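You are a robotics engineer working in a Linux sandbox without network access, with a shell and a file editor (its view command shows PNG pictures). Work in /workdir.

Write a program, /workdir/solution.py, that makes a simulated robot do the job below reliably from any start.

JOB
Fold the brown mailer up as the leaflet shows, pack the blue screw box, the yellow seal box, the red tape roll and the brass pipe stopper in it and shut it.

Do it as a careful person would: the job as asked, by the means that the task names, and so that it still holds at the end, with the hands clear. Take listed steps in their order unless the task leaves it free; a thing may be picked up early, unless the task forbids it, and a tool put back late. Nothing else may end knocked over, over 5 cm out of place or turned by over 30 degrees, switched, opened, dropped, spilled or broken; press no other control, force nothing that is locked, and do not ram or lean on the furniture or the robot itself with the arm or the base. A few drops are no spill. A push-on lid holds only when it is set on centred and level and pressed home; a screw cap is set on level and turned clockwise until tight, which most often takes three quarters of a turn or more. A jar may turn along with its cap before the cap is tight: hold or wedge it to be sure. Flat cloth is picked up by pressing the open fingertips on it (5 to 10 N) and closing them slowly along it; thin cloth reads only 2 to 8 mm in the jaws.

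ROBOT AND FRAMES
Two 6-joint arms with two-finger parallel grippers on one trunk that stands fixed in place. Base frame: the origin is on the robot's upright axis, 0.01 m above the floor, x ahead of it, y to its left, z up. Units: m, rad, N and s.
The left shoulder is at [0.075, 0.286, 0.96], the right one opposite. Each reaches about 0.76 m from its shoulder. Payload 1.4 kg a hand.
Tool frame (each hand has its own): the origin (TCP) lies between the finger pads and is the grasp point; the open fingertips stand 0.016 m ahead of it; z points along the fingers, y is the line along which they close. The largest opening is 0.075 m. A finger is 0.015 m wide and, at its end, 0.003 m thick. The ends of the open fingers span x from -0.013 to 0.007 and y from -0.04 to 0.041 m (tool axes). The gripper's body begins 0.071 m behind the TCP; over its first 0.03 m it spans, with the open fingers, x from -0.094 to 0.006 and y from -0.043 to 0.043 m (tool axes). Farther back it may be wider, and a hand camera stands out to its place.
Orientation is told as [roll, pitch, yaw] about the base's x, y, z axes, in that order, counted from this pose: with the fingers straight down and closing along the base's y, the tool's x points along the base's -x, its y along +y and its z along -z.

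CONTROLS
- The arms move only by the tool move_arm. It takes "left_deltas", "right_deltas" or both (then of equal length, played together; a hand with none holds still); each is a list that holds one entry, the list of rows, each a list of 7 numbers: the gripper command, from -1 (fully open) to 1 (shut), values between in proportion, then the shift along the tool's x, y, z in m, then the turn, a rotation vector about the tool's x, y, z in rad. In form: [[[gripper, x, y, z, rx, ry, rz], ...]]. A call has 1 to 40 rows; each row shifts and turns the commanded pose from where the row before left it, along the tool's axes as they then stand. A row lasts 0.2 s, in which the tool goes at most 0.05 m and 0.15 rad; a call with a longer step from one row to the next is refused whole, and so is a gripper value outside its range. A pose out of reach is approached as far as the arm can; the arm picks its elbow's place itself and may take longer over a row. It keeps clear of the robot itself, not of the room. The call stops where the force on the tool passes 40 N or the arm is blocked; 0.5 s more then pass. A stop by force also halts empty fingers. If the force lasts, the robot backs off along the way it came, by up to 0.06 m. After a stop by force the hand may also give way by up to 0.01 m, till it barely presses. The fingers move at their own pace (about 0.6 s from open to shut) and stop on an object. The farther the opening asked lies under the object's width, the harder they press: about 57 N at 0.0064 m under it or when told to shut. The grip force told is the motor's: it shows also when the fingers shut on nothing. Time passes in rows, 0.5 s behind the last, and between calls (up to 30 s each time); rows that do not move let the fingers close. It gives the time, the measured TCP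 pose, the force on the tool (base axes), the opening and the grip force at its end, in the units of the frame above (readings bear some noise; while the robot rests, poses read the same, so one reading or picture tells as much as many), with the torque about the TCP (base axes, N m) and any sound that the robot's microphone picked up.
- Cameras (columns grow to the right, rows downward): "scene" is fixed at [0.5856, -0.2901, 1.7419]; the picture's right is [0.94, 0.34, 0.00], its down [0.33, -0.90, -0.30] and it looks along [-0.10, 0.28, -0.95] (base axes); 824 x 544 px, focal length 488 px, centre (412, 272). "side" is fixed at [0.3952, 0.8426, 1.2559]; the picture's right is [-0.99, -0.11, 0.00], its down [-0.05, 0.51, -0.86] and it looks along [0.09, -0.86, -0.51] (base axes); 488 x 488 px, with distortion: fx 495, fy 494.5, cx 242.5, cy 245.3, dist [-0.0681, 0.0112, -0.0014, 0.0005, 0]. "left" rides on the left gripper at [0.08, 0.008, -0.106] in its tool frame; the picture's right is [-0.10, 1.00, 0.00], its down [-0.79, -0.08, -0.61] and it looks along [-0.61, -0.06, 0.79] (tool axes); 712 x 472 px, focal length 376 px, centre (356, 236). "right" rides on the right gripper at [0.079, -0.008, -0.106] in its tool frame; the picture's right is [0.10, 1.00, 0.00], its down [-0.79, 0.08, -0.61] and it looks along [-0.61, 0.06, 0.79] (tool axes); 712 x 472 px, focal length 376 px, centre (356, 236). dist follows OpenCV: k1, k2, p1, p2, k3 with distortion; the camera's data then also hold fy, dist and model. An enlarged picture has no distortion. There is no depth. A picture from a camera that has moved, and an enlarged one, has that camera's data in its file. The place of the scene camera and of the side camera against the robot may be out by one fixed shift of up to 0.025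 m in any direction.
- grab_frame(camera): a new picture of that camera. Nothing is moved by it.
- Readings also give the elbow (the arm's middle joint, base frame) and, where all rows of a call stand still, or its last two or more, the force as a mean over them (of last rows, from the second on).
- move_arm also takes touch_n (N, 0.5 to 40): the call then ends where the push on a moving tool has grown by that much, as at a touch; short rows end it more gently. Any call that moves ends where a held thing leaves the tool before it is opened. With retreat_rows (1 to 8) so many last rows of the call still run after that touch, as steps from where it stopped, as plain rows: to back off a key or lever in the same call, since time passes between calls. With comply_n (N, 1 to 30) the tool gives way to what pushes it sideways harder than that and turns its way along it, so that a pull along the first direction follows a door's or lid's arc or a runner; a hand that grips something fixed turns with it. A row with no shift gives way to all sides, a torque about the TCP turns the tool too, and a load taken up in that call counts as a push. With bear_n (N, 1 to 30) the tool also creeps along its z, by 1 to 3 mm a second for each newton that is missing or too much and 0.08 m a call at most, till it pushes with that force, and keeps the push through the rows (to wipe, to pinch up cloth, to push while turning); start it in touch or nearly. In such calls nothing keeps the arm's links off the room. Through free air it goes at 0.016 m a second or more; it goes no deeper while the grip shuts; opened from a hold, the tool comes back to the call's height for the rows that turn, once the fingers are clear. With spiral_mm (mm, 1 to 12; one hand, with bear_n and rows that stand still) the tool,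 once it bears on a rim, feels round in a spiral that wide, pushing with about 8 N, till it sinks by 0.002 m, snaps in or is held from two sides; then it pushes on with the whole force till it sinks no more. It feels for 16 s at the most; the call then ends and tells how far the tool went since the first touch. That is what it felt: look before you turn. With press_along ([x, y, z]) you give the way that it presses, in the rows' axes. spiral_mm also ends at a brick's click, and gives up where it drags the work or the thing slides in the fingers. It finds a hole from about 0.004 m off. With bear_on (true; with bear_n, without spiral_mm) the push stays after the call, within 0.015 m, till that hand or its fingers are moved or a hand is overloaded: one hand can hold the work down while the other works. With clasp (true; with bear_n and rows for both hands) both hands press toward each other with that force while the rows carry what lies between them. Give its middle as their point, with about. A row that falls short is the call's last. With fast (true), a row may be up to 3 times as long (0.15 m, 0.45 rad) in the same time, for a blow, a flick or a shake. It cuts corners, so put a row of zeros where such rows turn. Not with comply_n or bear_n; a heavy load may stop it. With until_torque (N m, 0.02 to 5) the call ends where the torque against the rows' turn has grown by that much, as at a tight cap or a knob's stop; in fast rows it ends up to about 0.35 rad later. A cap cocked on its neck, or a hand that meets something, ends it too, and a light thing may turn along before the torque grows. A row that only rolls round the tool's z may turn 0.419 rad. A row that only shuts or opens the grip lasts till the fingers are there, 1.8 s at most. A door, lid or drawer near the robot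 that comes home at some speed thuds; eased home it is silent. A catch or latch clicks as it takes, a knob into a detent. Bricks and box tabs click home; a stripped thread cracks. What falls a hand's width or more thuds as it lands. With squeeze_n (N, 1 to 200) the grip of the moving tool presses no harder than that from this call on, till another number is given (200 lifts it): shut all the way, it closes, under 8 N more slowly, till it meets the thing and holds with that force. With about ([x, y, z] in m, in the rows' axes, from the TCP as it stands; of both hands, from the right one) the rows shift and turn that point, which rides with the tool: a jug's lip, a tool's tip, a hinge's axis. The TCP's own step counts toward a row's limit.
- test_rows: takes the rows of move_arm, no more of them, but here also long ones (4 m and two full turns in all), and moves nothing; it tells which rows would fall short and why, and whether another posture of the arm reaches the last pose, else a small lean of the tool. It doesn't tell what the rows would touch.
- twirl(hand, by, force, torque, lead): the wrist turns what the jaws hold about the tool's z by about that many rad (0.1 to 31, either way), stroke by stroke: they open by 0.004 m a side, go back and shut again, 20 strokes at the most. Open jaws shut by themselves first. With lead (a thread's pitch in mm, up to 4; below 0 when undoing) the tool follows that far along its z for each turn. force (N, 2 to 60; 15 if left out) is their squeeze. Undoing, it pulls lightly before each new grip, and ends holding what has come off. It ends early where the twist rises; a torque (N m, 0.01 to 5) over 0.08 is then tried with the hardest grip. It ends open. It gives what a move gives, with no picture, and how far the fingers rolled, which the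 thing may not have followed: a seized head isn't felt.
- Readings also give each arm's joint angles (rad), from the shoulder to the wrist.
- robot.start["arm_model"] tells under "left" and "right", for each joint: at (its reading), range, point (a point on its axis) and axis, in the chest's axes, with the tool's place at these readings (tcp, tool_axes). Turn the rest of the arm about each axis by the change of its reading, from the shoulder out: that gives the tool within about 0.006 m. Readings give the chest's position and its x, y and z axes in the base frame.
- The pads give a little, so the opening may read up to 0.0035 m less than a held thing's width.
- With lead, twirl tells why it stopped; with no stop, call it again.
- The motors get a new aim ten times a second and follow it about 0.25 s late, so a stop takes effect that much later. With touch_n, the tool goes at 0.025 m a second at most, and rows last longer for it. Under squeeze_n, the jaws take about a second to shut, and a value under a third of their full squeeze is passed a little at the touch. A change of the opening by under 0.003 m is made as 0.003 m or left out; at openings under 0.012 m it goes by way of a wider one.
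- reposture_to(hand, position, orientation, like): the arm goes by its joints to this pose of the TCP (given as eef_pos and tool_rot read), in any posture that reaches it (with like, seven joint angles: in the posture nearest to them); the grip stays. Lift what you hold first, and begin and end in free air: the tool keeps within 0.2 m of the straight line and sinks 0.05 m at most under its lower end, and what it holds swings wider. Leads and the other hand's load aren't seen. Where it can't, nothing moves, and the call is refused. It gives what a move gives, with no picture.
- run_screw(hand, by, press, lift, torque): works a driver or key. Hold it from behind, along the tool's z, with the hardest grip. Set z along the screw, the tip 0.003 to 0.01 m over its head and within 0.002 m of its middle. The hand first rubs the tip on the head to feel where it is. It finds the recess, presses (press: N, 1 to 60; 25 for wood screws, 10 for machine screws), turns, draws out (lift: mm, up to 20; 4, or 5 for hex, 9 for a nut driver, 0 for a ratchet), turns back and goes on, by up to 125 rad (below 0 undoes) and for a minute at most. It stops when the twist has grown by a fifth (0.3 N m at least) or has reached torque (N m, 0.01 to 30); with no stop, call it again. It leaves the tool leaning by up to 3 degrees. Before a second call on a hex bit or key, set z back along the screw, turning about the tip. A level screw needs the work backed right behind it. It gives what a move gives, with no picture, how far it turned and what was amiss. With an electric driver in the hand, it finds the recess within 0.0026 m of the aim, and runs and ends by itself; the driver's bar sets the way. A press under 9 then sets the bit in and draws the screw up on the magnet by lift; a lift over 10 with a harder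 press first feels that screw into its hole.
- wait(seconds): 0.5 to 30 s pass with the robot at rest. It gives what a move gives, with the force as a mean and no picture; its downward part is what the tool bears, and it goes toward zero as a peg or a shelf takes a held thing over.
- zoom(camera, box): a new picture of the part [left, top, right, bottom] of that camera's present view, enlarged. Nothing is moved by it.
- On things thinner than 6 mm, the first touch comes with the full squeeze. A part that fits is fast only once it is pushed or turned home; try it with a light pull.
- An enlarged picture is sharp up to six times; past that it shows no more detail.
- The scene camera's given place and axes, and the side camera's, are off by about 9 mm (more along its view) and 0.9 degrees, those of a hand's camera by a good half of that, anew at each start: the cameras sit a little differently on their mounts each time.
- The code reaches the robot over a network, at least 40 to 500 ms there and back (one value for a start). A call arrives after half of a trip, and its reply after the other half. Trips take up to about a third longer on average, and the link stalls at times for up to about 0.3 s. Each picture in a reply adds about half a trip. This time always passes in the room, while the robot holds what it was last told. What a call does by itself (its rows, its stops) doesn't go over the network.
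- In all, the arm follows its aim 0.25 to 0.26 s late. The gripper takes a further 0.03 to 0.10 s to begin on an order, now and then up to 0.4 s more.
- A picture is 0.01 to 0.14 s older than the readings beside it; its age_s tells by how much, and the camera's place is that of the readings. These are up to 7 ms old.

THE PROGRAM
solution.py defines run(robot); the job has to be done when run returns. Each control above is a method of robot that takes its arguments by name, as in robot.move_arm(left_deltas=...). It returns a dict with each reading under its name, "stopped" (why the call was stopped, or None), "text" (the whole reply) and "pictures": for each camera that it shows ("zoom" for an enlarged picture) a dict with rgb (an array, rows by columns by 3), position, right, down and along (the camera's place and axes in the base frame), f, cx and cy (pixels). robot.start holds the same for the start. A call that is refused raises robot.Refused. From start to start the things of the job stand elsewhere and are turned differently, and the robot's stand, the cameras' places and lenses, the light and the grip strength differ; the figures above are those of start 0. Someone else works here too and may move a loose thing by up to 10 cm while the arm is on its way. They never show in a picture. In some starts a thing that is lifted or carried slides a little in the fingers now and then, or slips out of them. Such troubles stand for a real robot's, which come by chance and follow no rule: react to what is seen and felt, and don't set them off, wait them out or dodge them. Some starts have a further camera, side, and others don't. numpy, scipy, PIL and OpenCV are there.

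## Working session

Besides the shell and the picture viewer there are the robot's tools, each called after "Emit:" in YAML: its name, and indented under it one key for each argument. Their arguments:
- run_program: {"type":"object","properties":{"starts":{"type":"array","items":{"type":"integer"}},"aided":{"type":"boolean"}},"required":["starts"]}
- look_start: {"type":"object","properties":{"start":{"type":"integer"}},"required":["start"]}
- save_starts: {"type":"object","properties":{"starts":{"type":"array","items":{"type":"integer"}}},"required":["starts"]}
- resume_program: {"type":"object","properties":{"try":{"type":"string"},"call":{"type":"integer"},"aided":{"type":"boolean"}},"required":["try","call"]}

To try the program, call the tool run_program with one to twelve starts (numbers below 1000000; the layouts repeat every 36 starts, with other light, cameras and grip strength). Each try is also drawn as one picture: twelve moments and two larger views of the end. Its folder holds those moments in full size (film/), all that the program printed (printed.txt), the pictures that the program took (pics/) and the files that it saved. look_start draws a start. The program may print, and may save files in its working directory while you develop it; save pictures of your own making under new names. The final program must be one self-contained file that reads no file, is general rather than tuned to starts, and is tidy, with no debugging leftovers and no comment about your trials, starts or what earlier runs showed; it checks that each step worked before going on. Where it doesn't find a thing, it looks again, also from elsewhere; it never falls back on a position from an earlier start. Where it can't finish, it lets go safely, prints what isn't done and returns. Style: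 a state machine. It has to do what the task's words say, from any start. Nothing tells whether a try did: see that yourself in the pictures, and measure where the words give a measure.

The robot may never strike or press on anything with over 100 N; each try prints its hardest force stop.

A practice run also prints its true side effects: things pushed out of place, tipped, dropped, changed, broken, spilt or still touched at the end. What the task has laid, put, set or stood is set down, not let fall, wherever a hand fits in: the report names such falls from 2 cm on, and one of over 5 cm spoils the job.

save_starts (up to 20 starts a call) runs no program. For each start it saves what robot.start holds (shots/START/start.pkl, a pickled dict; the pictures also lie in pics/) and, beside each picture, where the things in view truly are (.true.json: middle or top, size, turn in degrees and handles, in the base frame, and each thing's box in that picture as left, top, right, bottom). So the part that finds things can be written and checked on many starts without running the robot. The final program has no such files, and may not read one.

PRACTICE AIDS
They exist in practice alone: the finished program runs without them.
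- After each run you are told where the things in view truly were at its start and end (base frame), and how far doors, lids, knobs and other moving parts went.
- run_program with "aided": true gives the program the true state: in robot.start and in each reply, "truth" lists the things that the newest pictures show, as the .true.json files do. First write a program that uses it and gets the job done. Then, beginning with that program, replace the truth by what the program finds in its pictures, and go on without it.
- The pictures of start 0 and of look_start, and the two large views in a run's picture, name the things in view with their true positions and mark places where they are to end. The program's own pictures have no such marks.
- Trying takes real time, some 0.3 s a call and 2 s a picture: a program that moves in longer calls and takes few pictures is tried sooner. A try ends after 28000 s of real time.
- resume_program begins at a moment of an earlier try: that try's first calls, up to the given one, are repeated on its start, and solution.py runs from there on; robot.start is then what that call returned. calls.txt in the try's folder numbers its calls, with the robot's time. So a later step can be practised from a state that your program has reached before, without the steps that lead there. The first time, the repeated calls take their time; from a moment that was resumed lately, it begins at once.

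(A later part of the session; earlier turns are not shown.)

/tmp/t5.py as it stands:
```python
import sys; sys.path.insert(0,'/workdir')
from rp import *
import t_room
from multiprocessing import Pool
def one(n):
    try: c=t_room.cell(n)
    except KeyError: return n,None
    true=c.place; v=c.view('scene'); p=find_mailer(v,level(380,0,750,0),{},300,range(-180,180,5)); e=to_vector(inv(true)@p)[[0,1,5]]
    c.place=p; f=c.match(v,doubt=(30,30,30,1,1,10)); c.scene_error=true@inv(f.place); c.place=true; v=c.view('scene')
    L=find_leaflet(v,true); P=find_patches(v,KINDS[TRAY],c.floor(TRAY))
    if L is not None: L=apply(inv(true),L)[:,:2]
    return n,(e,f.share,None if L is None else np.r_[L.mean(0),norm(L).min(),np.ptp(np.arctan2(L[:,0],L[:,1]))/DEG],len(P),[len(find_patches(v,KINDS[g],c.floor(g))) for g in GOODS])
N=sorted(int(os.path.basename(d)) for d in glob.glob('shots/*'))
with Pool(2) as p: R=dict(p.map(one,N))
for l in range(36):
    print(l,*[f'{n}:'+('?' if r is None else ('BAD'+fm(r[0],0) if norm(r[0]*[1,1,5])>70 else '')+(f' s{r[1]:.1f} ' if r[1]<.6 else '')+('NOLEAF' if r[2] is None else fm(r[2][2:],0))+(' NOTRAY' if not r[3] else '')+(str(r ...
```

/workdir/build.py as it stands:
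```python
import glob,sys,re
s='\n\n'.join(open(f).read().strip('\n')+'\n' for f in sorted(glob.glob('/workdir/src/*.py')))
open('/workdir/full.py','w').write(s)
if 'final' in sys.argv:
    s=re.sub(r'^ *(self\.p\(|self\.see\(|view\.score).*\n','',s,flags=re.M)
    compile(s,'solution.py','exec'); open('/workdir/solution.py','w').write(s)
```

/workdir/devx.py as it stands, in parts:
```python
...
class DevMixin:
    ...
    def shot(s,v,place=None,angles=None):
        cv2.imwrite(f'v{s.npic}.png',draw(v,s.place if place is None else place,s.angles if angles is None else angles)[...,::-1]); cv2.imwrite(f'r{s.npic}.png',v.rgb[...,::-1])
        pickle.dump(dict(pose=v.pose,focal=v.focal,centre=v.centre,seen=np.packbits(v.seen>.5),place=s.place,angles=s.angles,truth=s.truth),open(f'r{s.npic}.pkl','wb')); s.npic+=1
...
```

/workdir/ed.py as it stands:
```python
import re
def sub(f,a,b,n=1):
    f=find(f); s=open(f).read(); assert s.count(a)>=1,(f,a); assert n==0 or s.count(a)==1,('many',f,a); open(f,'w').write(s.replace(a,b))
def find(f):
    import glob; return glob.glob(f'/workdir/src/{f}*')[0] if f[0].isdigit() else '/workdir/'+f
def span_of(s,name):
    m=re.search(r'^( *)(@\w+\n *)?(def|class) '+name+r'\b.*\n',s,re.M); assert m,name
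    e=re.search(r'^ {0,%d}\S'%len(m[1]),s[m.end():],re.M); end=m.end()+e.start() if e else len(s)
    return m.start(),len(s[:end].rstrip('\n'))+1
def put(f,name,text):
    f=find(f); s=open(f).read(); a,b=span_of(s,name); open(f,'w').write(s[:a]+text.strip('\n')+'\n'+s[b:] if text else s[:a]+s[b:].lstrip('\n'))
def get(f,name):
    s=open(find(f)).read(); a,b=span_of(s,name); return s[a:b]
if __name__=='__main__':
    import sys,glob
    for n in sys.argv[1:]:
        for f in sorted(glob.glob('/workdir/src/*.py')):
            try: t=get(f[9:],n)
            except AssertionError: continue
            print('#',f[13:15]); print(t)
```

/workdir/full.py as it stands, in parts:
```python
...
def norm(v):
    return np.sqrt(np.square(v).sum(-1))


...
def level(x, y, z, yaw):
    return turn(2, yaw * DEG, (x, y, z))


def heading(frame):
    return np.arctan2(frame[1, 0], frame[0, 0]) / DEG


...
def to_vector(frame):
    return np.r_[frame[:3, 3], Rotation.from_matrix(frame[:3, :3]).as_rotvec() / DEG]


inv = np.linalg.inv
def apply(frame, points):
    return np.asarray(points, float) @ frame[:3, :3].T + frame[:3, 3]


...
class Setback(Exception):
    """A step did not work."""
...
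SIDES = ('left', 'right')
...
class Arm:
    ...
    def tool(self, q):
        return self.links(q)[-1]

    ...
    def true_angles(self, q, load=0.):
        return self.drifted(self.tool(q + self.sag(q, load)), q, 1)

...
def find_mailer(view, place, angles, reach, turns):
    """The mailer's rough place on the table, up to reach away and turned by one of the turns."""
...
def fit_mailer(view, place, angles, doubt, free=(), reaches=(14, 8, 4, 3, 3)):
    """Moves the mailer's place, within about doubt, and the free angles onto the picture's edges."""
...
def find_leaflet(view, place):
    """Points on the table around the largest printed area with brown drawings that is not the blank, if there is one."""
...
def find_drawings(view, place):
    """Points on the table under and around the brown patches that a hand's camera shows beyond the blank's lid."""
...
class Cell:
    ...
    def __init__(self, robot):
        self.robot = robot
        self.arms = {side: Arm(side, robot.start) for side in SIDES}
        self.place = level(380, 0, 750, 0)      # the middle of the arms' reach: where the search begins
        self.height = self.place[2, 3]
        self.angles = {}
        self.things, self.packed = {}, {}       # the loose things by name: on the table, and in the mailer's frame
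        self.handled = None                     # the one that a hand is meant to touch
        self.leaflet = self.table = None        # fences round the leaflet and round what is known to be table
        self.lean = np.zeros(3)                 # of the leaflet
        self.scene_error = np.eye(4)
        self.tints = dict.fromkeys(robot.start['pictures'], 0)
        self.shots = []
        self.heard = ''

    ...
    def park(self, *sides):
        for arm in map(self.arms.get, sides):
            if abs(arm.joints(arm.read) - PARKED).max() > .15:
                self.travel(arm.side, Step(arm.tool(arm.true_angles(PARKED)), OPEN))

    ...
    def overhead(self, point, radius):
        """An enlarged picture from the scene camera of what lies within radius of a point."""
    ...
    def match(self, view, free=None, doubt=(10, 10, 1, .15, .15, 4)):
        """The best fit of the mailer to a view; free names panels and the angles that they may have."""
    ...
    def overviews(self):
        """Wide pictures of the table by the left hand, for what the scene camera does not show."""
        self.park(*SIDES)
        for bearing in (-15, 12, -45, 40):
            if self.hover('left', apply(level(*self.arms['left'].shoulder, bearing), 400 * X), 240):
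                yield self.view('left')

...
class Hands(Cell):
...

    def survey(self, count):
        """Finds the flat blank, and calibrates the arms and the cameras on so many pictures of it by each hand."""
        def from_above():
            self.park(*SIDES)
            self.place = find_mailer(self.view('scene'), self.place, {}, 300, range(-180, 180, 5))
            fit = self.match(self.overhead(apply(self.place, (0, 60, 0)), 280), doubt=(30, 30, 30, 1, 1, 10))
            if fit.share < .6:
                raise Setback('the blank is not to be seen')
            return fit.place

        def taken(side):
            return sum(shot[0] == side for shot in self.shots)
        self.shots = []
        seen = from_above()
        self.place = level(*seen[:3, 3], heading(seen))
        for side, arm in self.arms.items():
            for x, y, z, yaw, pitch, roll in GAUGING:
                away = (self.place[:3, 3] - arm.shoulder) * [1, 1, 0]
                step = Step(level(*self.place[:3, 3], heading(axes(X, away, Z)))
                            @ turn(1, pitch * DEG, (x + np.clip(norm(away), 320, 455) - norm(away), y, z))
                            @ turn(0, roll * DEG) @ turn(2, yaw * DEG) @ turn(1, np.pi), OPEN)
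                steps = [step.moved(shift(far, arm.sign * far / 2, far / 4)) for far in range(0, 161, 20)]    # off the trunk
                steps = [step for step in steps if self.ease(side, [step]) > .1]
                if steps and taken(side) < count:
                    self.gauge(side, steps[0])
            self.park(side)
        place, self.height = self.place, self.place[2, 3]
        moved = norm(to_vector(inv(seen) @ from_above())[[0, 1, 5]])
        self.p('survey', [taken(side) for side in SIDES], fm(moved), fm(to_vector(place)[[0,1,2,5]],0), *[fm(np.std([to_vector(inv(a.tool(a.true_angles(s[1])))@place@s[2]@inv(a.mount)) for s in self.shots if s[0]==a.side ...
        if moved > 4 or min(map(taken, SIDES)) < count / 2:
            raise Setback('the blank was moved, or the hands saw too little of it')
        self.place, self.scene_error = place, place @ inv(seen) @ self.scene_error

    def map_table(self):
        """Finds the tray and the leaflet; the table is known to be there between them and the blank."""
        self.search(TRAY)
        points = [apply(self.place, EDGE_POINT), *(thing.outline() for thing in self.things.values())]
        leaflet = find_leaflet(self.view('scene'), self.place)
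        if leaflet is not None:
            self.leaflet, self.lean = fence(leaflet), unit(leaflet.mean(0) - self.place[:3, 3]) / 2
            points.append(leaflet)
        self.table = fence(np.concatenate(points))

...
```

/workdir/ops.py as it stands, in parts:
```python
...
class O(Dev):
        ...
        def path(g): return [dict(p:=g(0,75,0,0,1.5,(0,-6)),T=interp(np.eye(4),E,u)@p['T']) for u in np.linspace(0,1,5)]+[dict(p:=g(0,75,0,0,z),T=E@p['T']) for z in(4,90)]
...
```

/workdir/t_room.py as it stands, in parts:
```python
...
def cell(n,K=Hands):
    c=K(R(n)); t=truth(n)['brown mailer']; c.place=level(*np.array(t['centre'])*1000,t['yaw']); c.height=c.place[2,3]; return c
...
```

View /workdir/pics/m.png

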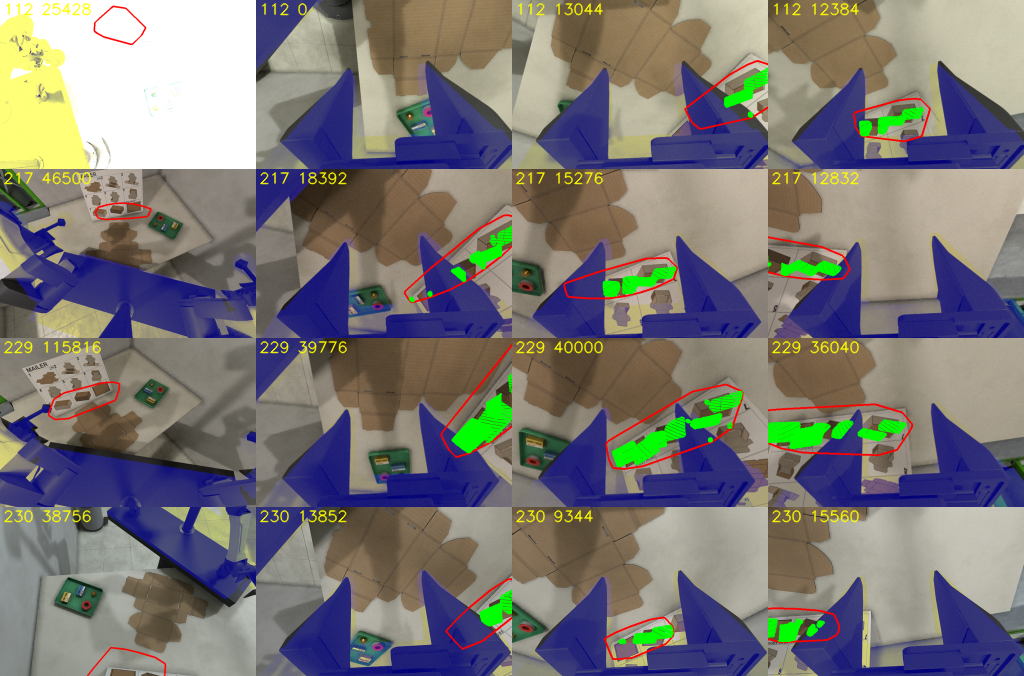

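```bash
cd /workdir && python3 - <<'E'
from ed import *
sub('60','''    def survey(self, count):
        """Finds the flat blank, and calibrates the arms and the cameras on so many pictures of it by each hand."""
        def from_above():
            self.park(*SIDES)
            self.place = find_mailer(self.view('scene'), self.place, {}, 300, range(-180, 180, 5))
            fit = self.match(self.overhead(apply(self.place, (0, 60, 0)), 280), doubt=(30, 30, 30, 1, 1, 10))
            if fit.share < .6:
                raise Setback('the blank is not to be seen')
            return fit.place

        def taken(side):
            return sum(shot[0] == side for shot in self.shots)
        self.shots = []
        seen = from_above()
        self.place = level(*seen[:3, 3], heading(seen))
''','''    def blank_by_scene(self):
        """Where the scene camera shows the flat blank, or None."""
        self.park(*SIDES)
        last, self.place = self.place, find_mailer(self.view('scene'), self.place, {}, 300, range(-180, 180, 5))
        fit = self.match(self.overhead(apply(self.place, (0, 60, 0)), 280), doubt=(30, 30, 30, 1, 1, 10))
        self.place = last
        return fit.place if fit.share > .6 and fit.matched.sum() > 100 else None

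    def blank_by_hand(self):
        for view in self.overviews():
            fit = fit_mailer(view, find_mailer(view, self.place, {}, 300, range(-180, 180, 5)), {},
                             (30, 30, 30, 4, 4, 10), (), (30, 20, 14, 8, 4, 3, 3))
            if fit.share > .75 and fit.matched.sum() > 150:
                return fit.place
        raise Setback('the blank is not to be seen')

    def survey(self, count):
        """Finds the flat blank, and calibrates the arms and the cameras on so many pictures of it by each hand."""
        def taken(side):
            return sum(shot[0] == side for shot in self.shots)
        self.shots, seen = [], self.blank_by_scene()
        rough = self.blank_by_hand() if seen is None else seen
        self.place = level(*rough[:3, 3], heading(rough))
''')
sub('60','''        place, self.height = self.place, self.place[2, 3]
        moved = norm(to_vector(inv(seen) @ from_above())[[0, 1, 5]])
''','''        place, self.height = self.place, self.place[2, 3]
''')
sub('60',"fm(moved), ","")
sub('60','''        if moved > 4 or min(map(taken, SIDES)) < count / 2:
            raise Setback('the blank was moved, or the hands saw too little of it')
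        self.place, self.scene_error = place, place @ inv(seen) @ self.scene_error
''','''        if min(map(taken, SIDES)) < count / 2:
            raise Setback('the hands saw too little of the blank')
        if seen is not None:
            again = self.blank_by_scene()
            if again is None or norm(to_vector(inv(seen) @ again)[[0, 1, 5]]) > 4:
                raise Setback('the blank was moved')
            self.scene_error = self.place @ inv(seen) @ self.scene_error
''')
sub('60',"        place, self.height = self.place, self.place[2, 3]\n","        self.height = self.place[2, 3]\n")
sub('60',"fm(to_vector(place)[[0,1,2,5]],0), *[fm(np.std([to_vector(inv(a.tool(a.true_angles(s[1])))@place@","fm(to_vector(self.place)[[0,1,2,5]],0), *[fm(np.std([to_vector(inv(a.tool(a.true_angles(s[1])))@self.place@")
sub('60','''        if leaflet is not None:
            self.leaflet, self.lean''','''        if not len(leaflet) or norm(np.ptp(leaflet, axis=0)) < 400:
            leaflet = np.concatenate([leaflet, *(find_drawings(view, self.place) for view in self.overviews())])
        if len(leaflet):
            self.leaflet, self.lean''')
E
python3 build.py; grep -n "find_leaflet" *.py /tmp/t5.py | grep -v "^full\|^solution" | cut -c1-200; cat > /tmp/t10.py <<'E'
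import sys,os; sys.path.insert(0,'/workdir')
from full import *
import t_room
out=[]
for n in sorted(map(int,os.listdir('shots'))):
    try: c=t_room.cell(n)
    except Exception as e: print(n,'x',end=' '); continue
    L=find_leaflet(c.view('scene'),c.place); out.append((round(norm(np.ptp(L,axis=0))) if len(L) else 0,n))
print(sorted(out)[:25], sorted(out)[-6:], len(out))
E
python3 /tmp/t10.py; cat plan36.py | head -50
```

```text
t_things.py:18:    W[s]=(l,fence(find_leaflet(v,c.place)),find_leaflet(v,c.place)[::50]); print(s,*out,end=' || ' if s%2==0 else '\n')
/tmp/t5.py:10:    L=find_leaflet(v,true); P=find_patches(v,KINDS[TRAY],c.floor(TRAY))
[(0, 112), (0, 217), (0, 229), (0, 230), (0, 245), (0, 258), (233, 249), (261, 13), (469, 257), (498, 268), (508, 223), (512, 236), (525, 251), (532, 271), (541, 27), (544, 260), (546, 226), (550, 8), (554, 37), (559, 19), (560, 247), (561, 232), (562, 24), (580, 7), (581, 3)] [(803, 267), (810, 15), (815, 240), (846, 215), (869, 292), (880, 269)] 119
"""offline feasibility of the whole job: plan36.py "starts" [first state] [last state] [v]"""
import sys; sys.path.insert(0,'/workdir')
from dry import *
import t_room,io,traceback
from multiprocessing import Pool
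ROOMS=pickle.load(open('/workdir/rooms.pkl','rb'))
def one(n):
    t=time.time(); c=t_room.cell(n,DevCell); c.setup(); f=Fake(); f.start=c.robot.start; c.robot=f; c.dry=True
    T=t_room.truth(n); tray,c.leaflet,pts=ROOMS[n]; c.things={TRAY:tray}; c.lean=unit(pts.mean(0)-c.place[:3,3])/2; c.table=fence(np.r_[apply(c.place,EDGE_POINT),tray.outline(),pts])
    for k in GOODS: c.things[k]=Lying(level(*np.array(T[k]['centre'][:2])*1000,c.height+2.6,T[k]['yaw']),np.array(KINDS[k].size,float),KINDS[k].rounding)
    r=np.random.default_rng(n+int(os.environ.get('SEED',0)))
    for a in c.arms.values(): a.offset=(r.normal(0,1,6).clip(-2.4,2.4)*[.2,.2,.2,2.5,1.2,2.2]+[0,-.8,.2,0,.5,0])*DEG; a.drift=(a.tool(HOME)-a.tool(HOME+a.sag(HOME)))[:3,3]
    first=sys.argv[2] if len(sys.argv)>2 else 'centre_blank'; last=sys.argv[3] if len(sys.argv)>3 else ''
    if first!='centre_blank':
        try: c.__dict__.update(pickle.load(open(f'/tmp/dry/{n}_{first}.pkl','rb')))
        except FileNotFoundError: return f'{n}: no state'
    f.attach(c); c.log=io.StringIO(); c.survey=lambda k:None; state=getattr(c,first); res='ok'
    try:
        while state:
            pickle.dump({k:v for k,v in c.__dict__.items() if k not in('robot','log','survey')},open(f'/tmp/dry/{n}_{state.__name__}.pkl','wb'))
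            if state.__name__==last: break
            c.p('==',state.__name__); state=state()
    except Setback as e: res=f'FAIL {state.__name__}/{[x.name for x in traceback.extract_tb(e.__traceback__)][2:]}: {e}'
    L=c.log.getvalue(); open(f'/tmp/dry/{n}.log','w').write(L)
    if 'v' in sys.argv: print(L)
    out=[]
    for l in L.split('\n'):
        w=l.split()
        if l.startswith('=='): st=''.join(x[0] for x in w[1].split('_'))
        if l.startswith('bring') and w[1:4]!=w[5:8]: out.append(st+':'+','.join(w[5:8]))
        if l.startswith('tray'): out.append('T'+','.join(w[4:7])[:-3])
    return f'{n}: {res} {time.time()-t:.0f}s '+' '.join(out)
if __name__=='__main__':
    with Pool(2) as p:
        for r in p.imap(one,eval(sys.argv[1])): print(r,flush=True)
```

```bash
cd /workdir && ./fr 4 && (SEED=7 OMP_NUM_THREADS=1 nice python3 plan36.py "range(36)" > /tmp/p36.txt 2>&1 &) ; cat src/70_folding.py
```

```text
# ---------------------------------------------------------------- folding

CREASED = 78    # a wall that has been held at this angle stays half way up
UPRIGHT = 89    # a back wall that is turned farther pinches the side wall
WALL = 9.8      # thickness of a finished side wall


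class Folder(Hands):
    """The ways in which one hand, or both, work the card."""

    def lift(self, name):
        """Stands on the parent with one finger, catches the flap's edge with the other and tips it up."""
        top, press, squeeze = (48, 20, 10) if 'ear' in name else (41, 23, 14) if 'inner' in name else (48, 23, 18)
        length, top = span(name), top - max(0, self.angles.get(name, 0)) * .8
        width = min(OPEN, length + 16)
        inner, flat = (length - width) * .58, -CARD / width / DEG
        jaws = self.choose(grips(name), lambda jaws: [jaws(0, OPEN, -1, inner, HOVER)] + [
            jaws(tilt, length, -1, 0, FACE, (0, -press)) for tilt in (0, top)], pitches=range(-30, 31, 10))
        self.travel(jaws.side, jaws(0, OPEN, -1, inner, HOVER))
        if not self.recognise(self.view(jaws.side)) or norm(jaws.tip(-1)[:2] - (inner, 0)) > 25:
            raise Setback('the blank is not where it was')
        tilt = flat - .8
        jaws.land(tilt, width, -1, inner)
        for _ in range(3):
            jaws.move([jaws(tilt, width, -1, inner, FACE, (0, -press))], pace=8)
            jaws.trim[2] -= np.clip((jaws.force()[2] + press) / STIFFNESS, -3, 3)
            if abs(jaws.tilt() - flat) < .8:
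                break
            tilt -= np.clip(jaws.tilt() - flat, -1, 1)
        jaws.move([jaws(tilt + more, length - inner, -1, inner, FACE, (0, -press), length + 2)
                   for more in (0, 0, .3, .6)], squeeze=squeeze)
        width = jaws.arm.width
        jaws.move([jaws(top * part, width + (length - 3 - width) * part, -1, inner + (width - length) * part,
                        FACE + part, (-.2 * squeeze * sin(top * part), -press), 0)
                   for part in np.r_[-.02, np.linspace(.02, 1, 12)]], squeeze=squeeze)
        self.dwell()
        width, inner, rest = jaws.arm.width, jaws.tip(-1)[0] - 1, rest_after(top) - 4
        if width > length - 12:
            back = [jaws(top + (rest - top) * part, width + (length + 3 - width) * part, -1, inner, FACE + 1,
                         (0, -press + (press - 3) * part)) for part in np.linspace(0, 1, 5)]
            back += [jaws(rest, length + 6, -1, inner - 1, 4), jaws(rest / 2, OPEN, -1, inner - 7, 10)]
        else:
            back = [jaws(jaws.tilt(), width, -1, inner, 20)]
        jaws.move(back + [jaws(0, OPEN, -1, -10, HOVER + 10)])
        self.recognise(self.view(jaws.side), {name: range(0, 90, 4)})

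    def pinching(self, jaws, name, tilt, depth=20, spare=9):
        """The steps that straddle a raised flap, and those that close on it, which turns it to 90 + tilt."""
        length, start = span(name), self.angles[name]
        depth = min(depth, (length * sin(start) - 1 - spare * abs(sin(tilt))) / cos(tilt))

        def closing(angle, push, more=None, deep=depth):
            width = min(OPEN, depth * np.tan((90 + tilt - angle) * DEG) + CARD)
            return jaws(tilt, width, 1, length * cos(angle) + deep * sin(tilt) + FACE,
                        length * sin(angle) - deep * cos(tilt), (0, -push),
                        min(OPEN, width + more) if more else 0).folding({name: angle})
        return ([closing(start, 0, 2 * spare + 10, -20), closing(start, 0, 2 * spare)],
                [closing(start, 0)] * 3 + [closing(start + (90 + tilt - start) * part ** 1.5, 3)
                                           for part in np.linspace(.2, 1, 8)])

    def pinch(self, jaws, name, tilt):
        """Takes a raised flap by its faces; gives the grip's distance from the crease."""
        straddle, close = self.pinching(jaws, name, tilt)
        self.travel(jaws.side, straddle[0])
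        jaws.move(straddle[1:])
        close = [step.moved(shift(z=np.clip(jaws.arm.force[2] / 5 - 1, 0, 3))) for step in close]     # off the table
        jaws.move(close, squeeze=25)
        jaws.move(close[-1:] * 2)
        jaws.expect(slack=9)
        return jaws.tip()[2] / cos(tilt) - 5 * abs(sin(jaws.pitch))

    def bend(self, name, turned, top):
        """Pinches a raised flap whose parent lies on the table, turns it so far and pushes it on to top with one finger."""
        def pushing(jaws, radius, angle, tilt, width, share=1):
            along, back = np.array([cos(angle), sin(angle)]), np.array([sin(angle), -cos(angle)])
            force = -(back + .8 * sin(angle) * along) * share * moment(name, angle) / radius
            return jaws(tilt, width, 1, *radius * along + FACE * back, force).folding({name: angle})

        def onward(jaws, radius):
            return ([jaws.on_flap(angle, radius, 5).folding({name: angle}) for angle in np.linspace(90 + tilt, turned, 10)]
                    + [pushing(jaws, radius, *part)
                       for part in np.linspace((turned, turned - 98, 13), (top, 8, 30), 12 * (top > turned))])

        def back(jaws, radius):
            if top > turned:
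                return [*(pushing(jaws, radius, *part) for part in np.linspace((top, 8, 30, 1), (90, 8, 45, 0), 7)),
                        jaws(0, OPEN, 0, 0, span(name) + 25)]
            return [jaws.on_flap(angle, radius + out, 0, grip).folding({name: angle}) for angle, out, grip in (
                (top - 20, 0, 0), (top - 40, 0, 0), (98, 0, 0), (90, 0, 30), (90, 0, 60), (90, 45, OPEN))]

        def steps(jaws):
            return self.pinching(jaws, name, tilt)[0] + onward(jaws, span(name) - 18)[::3] + back(jaws, span(name) - 18)[-1:]
        tilt = max(-20, self.angles[name] - 90)
        jaws = self.choose(grips(name), steps, pitches=range(-42, 43, 7))
        radius = self.pinch(jaws, name, tilt)
        jaws.move(onward(jaws, radius), pace=8)
        self.dwell()
        self.see('bent')
        jaws.move(back(jaws, radius), pace=8)
        self.angles[name] = 88
        self.recognise(self.view(jaws.side), {name: range(16, 112, 4)})

    def swing_ear(self, side):
        """Takes an ear of the standing front wall from above, turns it about its crease and leaves the wall upright."""
        name, down, top, rest = f'{side} front ear', SIGN[side], 160, 94

        def at(jaws, angle, wall, height=38, grip=0):
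            step = jaws.on_flap(angle, 33, 0, grip, down * (23.5 - height)).folding({name: angle})
            return self.along(step, name, {'front wall': wall})

        def steps(jaws):
            first = self.angles[name]
            start = max(22, first)
            return [*(jaws(start - 90, CARD, 0, 34 * cos(first), 34 * sin(first), grip=50, y=down * (23.5 - height))
                      for height in (90, 38)),
                    *[at(jaws, start, 88)] * 3, *(at(jaws, angle, 89) for angle in np.linspace(start, top, 8)),
                    *(at(jaws, angle, 90.5) for angle in np.linspace(top, rest, 5)[1:]),
                    *[at(jaws, rest, 90.5, grip=30)] * 2, at(jaws, rest, 86, 90, OPEN)]
        jaws = self.choose([crease(name, self.angles)], steps, self.presser, pitches=down * np.arange(60, 121, 10))
        self.press(*jaws.partners)
        self.take(jaws, steps(jaws)[:5])
        jaws.move(steps(jaws)[5:13])
        self.dwell()
        self.see('swung')
        jaws.expect()
        jaws.move(steps(jaws)[13:])
        self.angles.update({name: rest, 'front wall': 87})
        self.recognise(self.view(jaws.side), {name: range(40, 104, 4)})
        self.withdraw(other(jaws.side))

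    def by_ear(self, jaws, angle, grip=0, push=0):
        """The step with the fingers on an ear of the back wall while that stands at this angle."""
        step = jaws(0, CARD, 0, 0, 21, grip=grip, y=11)
        return replace(self.along(step.folding({'back wall': 0}), 'back wall', {'back wall': angle}), force=-push * Z)

    def over_ear(self, jaws, angle):
        return self.by_ear(replace(jaws, pitch=15 - angle), angle).back(55, 60)

    def take_back(self, sides, top, after, partner):
        """Takes the back wall by an ear; gives the hand, and the steps that turn the wall up to top and those after that.

        A hand that holds the wall for a partner has to stay steep, above the front ear.
        """
        def steps(jaws):
            return [self.over_ear(jaws, start), *(self.by_ear(jaws, start, grip) for grip in (44, 44, 0, 0, 0)),
                    *(self.by_ear(jaws, angle, 0, 8) for angle in np.linspace(start, top, 8)), *after(jaws)]
        start = self.angles.get('back wall', 0)
        jaws = self.choose([shift(*PANELS[f'{side} back ear'].pivot) for side in sides], steps, partner,
                           sides=sides, pitches=range(-51, -42 if partner else -26, 4))
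        path = steps(jaws)
        self.travel(jaws.side, path[0])
        jaws.move(path[1:2])
        jaws.move([step.moved(jaws.lag(path[1])) for step in path[1:6]])
        jaws.expect()
        self.see('ear', (-60, 60, 30), 90)
        return jaws, path[6:]

    def crease_back(self):
        """Bends the back wall, so that it stays part way up; the open fingers then calm the base, or the lid tips it."""
        def after(jaws):
            return [self.by_ear(jaws, 66, 0, 3), self.by_ear(jaws, 44), *[self.by_ear(jaws, 44, 40)] * 2,
                    *(replace(jaws, pitch=15)(0, 44, 0, 0, z, (0, -push), y=y).folding({'back wall': 45})
                      for y, z, push in ((-25, 38, 0), (-52, 30, 0), (-64, 14, 0), *[(-64, FACE, 8)] * 8, (-64, 10, 0),
                                         (-64, 85, 0)))]
        jaws, path = self.take_back(SIDES, 87, after, None)
        jaws.move(path[:8])
        self.dwell()
        self.see('creased', (-60, 60, 30), 90)
        jaws.expect()
        jaws.move(path[8:], pace=8)
        self.angles['back wall'] = 45

    def right_blank(self):
        """Presses the left side flap down, for a lid that has swung back may have tipped the blank up."""
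        def steps(jaws):
            return [jaws(0, 10, 0, 0, z, (0, -push)) for z, push in ((140, 0), *[(FACE, 6)] * 8, (10, 0), (85, 0))]
        jaws = self.choose([shift(-140)], steps, pitches=range(-30, 31, 15))
        self.travel(jaws.side, steps(jaws)[0])
        jaws.move(steps(jaws)[1:], pace=6)

    def hold_back(self):
        """Holds the back wall upright with the left hand; gives the right hand's bearings for its side wall."""
        jaws, path = self.take_back(['left'], UPRIGHT, lambda jaws: [self.by_ear(jaws, UPRIGHT, 0, 17)], self.side_hands)
        for _ in range(3):
            jaws.move(path)
            self.angles['back wall'] = UPRIGHT
            self.recognise(self.overhead(apply(self.place, (0, 50, 80)), 220), {'back wall': range(76, 101, 2)})
            if -3 < self.angles['back wall'] - UPRIGHT < 2:
                return jaws.partners
            self.angles['back wall'] = np.clip(self.angles['back wall'], UPRIGHT - 6, UPRIGHT + 6)
            path = [self.along(path[-1].folding({}), 'back wall', {'back wall': UPRIGHT})]
        raise Setback('the back wall does not come upright')

    def raised(self, jaws, angle, force):
        """The step that holds a side flap by its inner wall with its outer wall at this angle."""
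        inner, outer = f'{jaws.side} inner wall', f'{jaws.side} outer wall'
        pinched = self.pinching(jaws, inner, -25)[1][-1]
        step = self.along(pinched, inner, {outer: angle, inner: np.interp(angle, (0, CREASED), (65, 12))})
        return replace(step, force=jaws.frame[:3, :3] @ [-sin(angle), 0, cos(angle)] * force)

    def raising(self, jaws):
        return (self.pinching(jaws, f'{jaws.side} inner wall', -25)[0]
                + [self.raised(jaws, angle, 1 + angle / 45) for angle in np.linspace(13, CREASED, 6)])

    def rolling(self, jaws):
        """The steps that roll a side flap over the ears between the open fingers."""
        def folded(angle, radius, tilt):
            """The inner wall lies at this angle to the table."""
            x, z = -7 + radius * cos(angle) + FACE * sin(angle), 67 + radius * sin(angle) - FACE * cos(angle)
            return jaws(tilt, (FACE - x) / cos(tilt), -1, x, z, (-4, -4)).folding(
                {outer: 90, top: (angle - 90) / 2, inner: (angle - 90) / 2})
        outer, top, inner = (f'{jaws.side} {part}' for part in ('outer wall', 'wall top', 'inner wall'))
        return [jaws(-40, OPEN, -1, 90, 88),
                jaws(-40, OPEN, -1, 40, 93, (-2, 0)).folding({outer: 60, inner: 35}),
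                jaws(-40, OPEN, -1, -8, 97, (-2, 0)).folding({outer: 80, top: 10, inner: 40}),
                jaws(-40, 60, -1, -27, 86, (-2, -2)).folding({outer: 90, top: 20, inner: 45}),
                *(folded(*stage) for stage in ((180, 24, -40), (205, 24, -40), (225, 28, -36), (240, 35, -26),
                                               (250, 42, -14), (260, 44, -7), (270, 45, -3)))]

    def side_hands(self, holder, holding):
        """The other hand's best bearings to roll the flap on its side and, if that still lies flat, to raise it."""
        side = other(holder)
        work = [(crease(f'{side} outer wall', along=SIGN[side] * 30), self.rolling, (39, 42, 45))]
        if self.angles.get(f'{side} outer wall', 0) < 25:
            work.append((crease(f'{side} inner wall'), self.raising, (10, 20, 25, 30, 35, 40)))
        return [self.options([frame], lambda jaws: [step.folding({**step.angles, 'back wall': 90}) for step in steps(jaws)],
                             [side], SIGN[side] * np.array(pitches), beside=self.sweep(holder, holding[-1:]))[0]
                for frame, steps, pitches in work]

    def raise_side(self, jaws):
        """Takes a side flap by its inner wall and creases its outer wall, while the other hand holds the box."""
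        self.pinch(jaws, f'{jaws.side} inner wall', -25)
        jaws.move(self.raising(jaws)[2:], pace=8)
        self.see('raised', (0, 0, 0), 160)
        jaws.expect()
        self.dwell()
        last = self.raised(jaws, 47, 0)
        jaws.move([self.raised(jaws, 62, 2), last] + [replace(last, width=40)] * 2 + [last.back(45, OPEN)])
        self.angles.update({f'{jaws.side} outer wall': 45, f'{jaws.side} inner wall': 25})

    def roll(self, jaws):
        """Rolls a creased side flap over the ears and locks it."""
        side, path = jaws.side, self.rolling(jaws)
        self.travel(side, path[0])
        if self.angles[f'{side} outer wall'] < 80:
            self.heard = ''
        jaws.move(path[1:], pace=6, spin=3)
        self.see('roll', (SIGN[side] * 60, 0, 30), 130)
        self.angles.update(path[-1].angles)
        for _ in range(4):      # the tabs ride up on the base only while the fingers ease off
            if jaws.arm.width < 12.5:
                break
            jaws.move([jaws(2, jaws.arm.width + 7, 1, FACE + 2, 24)] * 2 + [jaws(-6, 9, 1, FACE, 25, (-3, 0))] * 3)
            self.see('pump', (SIGN[side] * 60, 0, 30), 130)
        self.press_tabs(jaws)
        self.angles.update(dict.fromkeys([*path[-1].angles, f'{side} front ear', f'{side} back ear', 'front wall',
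                                          'back wall'], 90))

    def press_tabs(self, jaws):
        """Presses on a rolled wall with the palm, at first while the inner fingertip holds its tabs over their slots."""
        def press(width, tilt, most, clicks=np.inf):
            jaws.move([jaws.palming(width, point, 8, part * tilt) for part in (0, 0, 1, 1)], spin=2)
            for push in (18, 24, 27, 30, 33, 36):
                jaws.move([jaws.palming(width, point, push, tilt)] * 7)
                self.see(f'press {tilt} {push} {jaws.palm()} {jaws.force()}', (SIGN[jaws.side] * 88, 0, 40), 30)
                if norm(jaws.force()) > most or self.heard.count('click') >= clicks:
                    break
            return self.heard.count('click') >= clicks
        jaws.move([jaws.palming(0, (-3.5, jaws.palm()[1], z), push) for z, push in ((76, 4), (70, 10))],
                  pace=5, spin=3, squeeze=6)
        point = jaws.palm()
        if not any(press(14, tilt, 31, clicks=2) for tilt in (10, 12, 8, 14)):
            raise Setback('the tabs did not click home')
        press(36, 5, 26)
        jaws.move([jaws.palming(36, point, 8)])

    def hold_wall(self):
        """Holds the box down by its finished right wall; gives the left hand's bearings for the other wall."""
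        def steps(jaws):
            return [jaws(0, WALL, 0, CARD / 2 - WALL / 2, z, (0, -push), grip)
                    for z, push, grip in ((95, 0, 50), (35, 0, 44), *[(35, 0, 0)] * 3, (35, 15, 0))]
        jaws = self.choose([crease('right outer wall', along=10)], steps, self.side_hands, sides=['right'], pitches=(33, 39, 45))
        self.take(jaws, steps(jaws), WALL)
        return jaws.partners

    def steadying(self, jaws):
        return [jaws.on_flap(90, *part) for part in ((95, 0, 50), (40, 0, 44), *[(40, 0, 0)] * 3, (40, 10, 0))]

    def steadier(self, side, steps):
        """The best bearing of a hand to hold the box by its front wall while the one on this side makes its steps."""
        return self.options(grips('front wall'), self.steadying, [other(side)], range(-30, 31, 10),
                            beside=self.sweep(side, steps))[:1]

    def steady(self, jaws):
        self.take(jaws, self.steadying(jaws))
        self.place = self.place @ shift(y=-jaws.tip()[0])

    def crease_tuck(self):
        """Pinches the tuck of the standing lid and bends it over, while the other hand holds the box."""
        def steps(jaws):
            parts = [(first, 85, 0, 50), (first, 32, 0, 44), *[(first, 32, 0, 0)] * 3,
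                     *((angle, 32, moment('tuck', angle, first) / span('lid'), 0) for angle in np.linspace(first, top, 9)),
                     (60, 32, 1, 0), (rest, 32, 0, 0), *[(rest, 32, 0, 40)] * 2, (rest, 85, 0, 44)]
            return [jaws.on_flap(*part).folding({'tuck': part[0]}) for part in parts]
        first, top, rest = self.angles.get('tuck', 0), 76, 43
        jaws = self.choose([crease('tuck', self.angles, along) for along in (-45, 0, 45)], steps, self.steadier,
                           pitches=(-62, -54, -46, -38, 38, 46, 54, 62))
        self.steady(*jaws.partners)
        self.take(jaws, steps(jaws)[:5])
        jaws.move(steps(jaws)[5:14])
        self.dwell()
        self.see('tuck', (0, 20, 120), 130)
        jaws.expect()
        jaws.move(steps(jaws)[14:])
        self.angles['tuck'] = rest
        self.park(jaws.side)
        self.release(other(jaws.side), 40)

    def fold_wing(self, side, last):
        """Pushes a wing of the standing lid round and clamps it against the lid, while the other hand holds the box.

        After the last wing that other hand has to reach the tuck.
        """
        name, sign, first = f'{side} wing', SIGN[side], self.angles.get(f'{side} wing', 0)

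        def steps(jaws):
            return [jaws.sweeping(name, first - 50, 0, 45), jaws.sweeping(name, first - 50, 0, 12),
                    *(jaws.sweeping(name, angle) for angle in np.linspace(first, 160, 17)),
                    *[jaws.sweeping(name, 170, grip=0)] * 3]

        def partner(side, path):
            return self.steadier(side, path) + (self.lid_hands(side, path[-1])[:1] if last else [])
        jaws = self.choose([crease(name, self.angles, -sign * 22)], lambda jaws: steps(jaws)[::3], partner, sides=[side],
                           pitches=[-sign * pitch for pitch in (42, 48, 54)], flips=[sign])
        self.steady(jaws.partners[0])
        self.travel(side, steps(jaws)[0])
        jaws.move(steps(jaws)[1:], pace=8, spin=4, squeeze=25)
        self.see('sweep', (sign * 50, 20, 90), 130)
        jaws.expect(3 * CARD)
        self.angles[name] = 172
        self.dwell()
        return jaws

    def free_wing(self, jaws):
        name = f'{jaws.side} wing'
        self.angles[name] = rest_after(self.angles[name])
        jaws.move([*(jaws.sweeping(name, angle) for angle in (160, 140, 120, 95)),
                   jaws.sweeping(name, 80, 0), jaws.sweeping(name, 80, 0, 45)], pace=8)

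    def tucking(self, jaws):
        first = self.angles.get('tuck', 0)
        return [jaws.sweeping('tuck', first - 45, 0, 25), jaws.sweeping('tuck', first - 45, 0, 8),
                *(jaws.sweeping('tuck', angle, radius=34, lean=np.interp(angle, (45, 100), (0, 30)), grip=grip)
                  for angle, grip in np.linspace((first, 25 + first / 2), (112, 52), 13))]

    def lowering(self, jaws, held):
        def at(step, lid, push):
            return replace(self.along(step.folding({'tuck': 105}), 'lid', {'lid': lid}), force=-push * Z)
        deep = apply(inv(jaws.frame) @ held.pose, jaws.arm.tip + Y * jaws.flip * held.width / 2)[0] - 3
        return [*(at(held, lid, 3) for lid in np.linspace(0, 66, 9)),
                *(at(jaws(tilt, width, 1, deep, -FACE), lid, push) for tilt, width, lid, push in (
                    (-132, held.width + 6, 66, 4), (-145, 58, 66, 4), (-160, 72, 69, 4), (-168, 72, 76, 6),
                    (-175, 72, 83, 7), (-178, 72, 87, 9)))]

    def lid_hands(self, side, clamping):
        """The bearings of the hand that shuts the lid while the one on this side clamps it."""
        return self.options([crease('tuck', self.angles, SIGN[side] * 25)],
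                            lambda jaws: self.tucking(jaws)[::2] + self.lowering(jaws, self.tucking(jaws)[-1])[::2],
                            [other(side)], [-SIGN[side] * pitch for pitch in (28, 36, 44)], beside=self.sweep(side, [clamping]))

    def shut_lid(self, clamp):
        """While one hand clamps the lid, the other folds the tuck down on a wing; then it leads the lid down by that fold."""
        jaws = clamp.partners[1]
        self.p('tuck', jaws.flip, jaws.pitch, fm(jaws.ease,2))
        path = self.tucking(jaws)
        self.travel(jaws.side, path[0])
        jaws.move(path[1:], pace=8)
        jaws.move([replace(path[-1], width=0)], squeeze=16)
        self.see('V', (0, 20, 120), 130)
        jaws.expect(42, 14)
        held = Step(jaws.arm.pose(), jaws.arm.width - 2)
        jaws.move([replace(held, force=-5 * Z)])
        self.free_wing(clamp)
        path = self.lowering(jaws, held)
        jaws.move(path[:7], pace=15, spin=8)
        lag = path[6].pose[:3, 3] - jaws.arm.pose()[:3, 3]
        self.see(f'lower {lag}', (0, 0, 90), 130)
        jaws.move([step.moved(shift(*lag)) for step in path[7:]], pace=15, spin=8)
        self.see('lower', (0, 0, 90), 130)
        self.angles.update({'lid': 88, 'tuck': 90})
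        self.withdraw(jaws.side)

    def press_lid(self):
        """Presses the lid down; tells whether it has come level with the walls."""
        jaws = self.choose([shift(0, -30, span('back wall'))], self.pressing, pitches=range(-30, 31, 15))
        self.travel(jaws.side, self.pressing(jaws)[0])
        jaws.move([jaws(0, 60, 0, 0, -1, (0, -push)) for push in (0, 14)], pace=6)
        self.dwell(10)
        home = jaws.tip()[2] < 3
        self.see(f'home {jaws.tip()} {jaws.force()}')
        self.withdraw(jaws.side)
        return home
```

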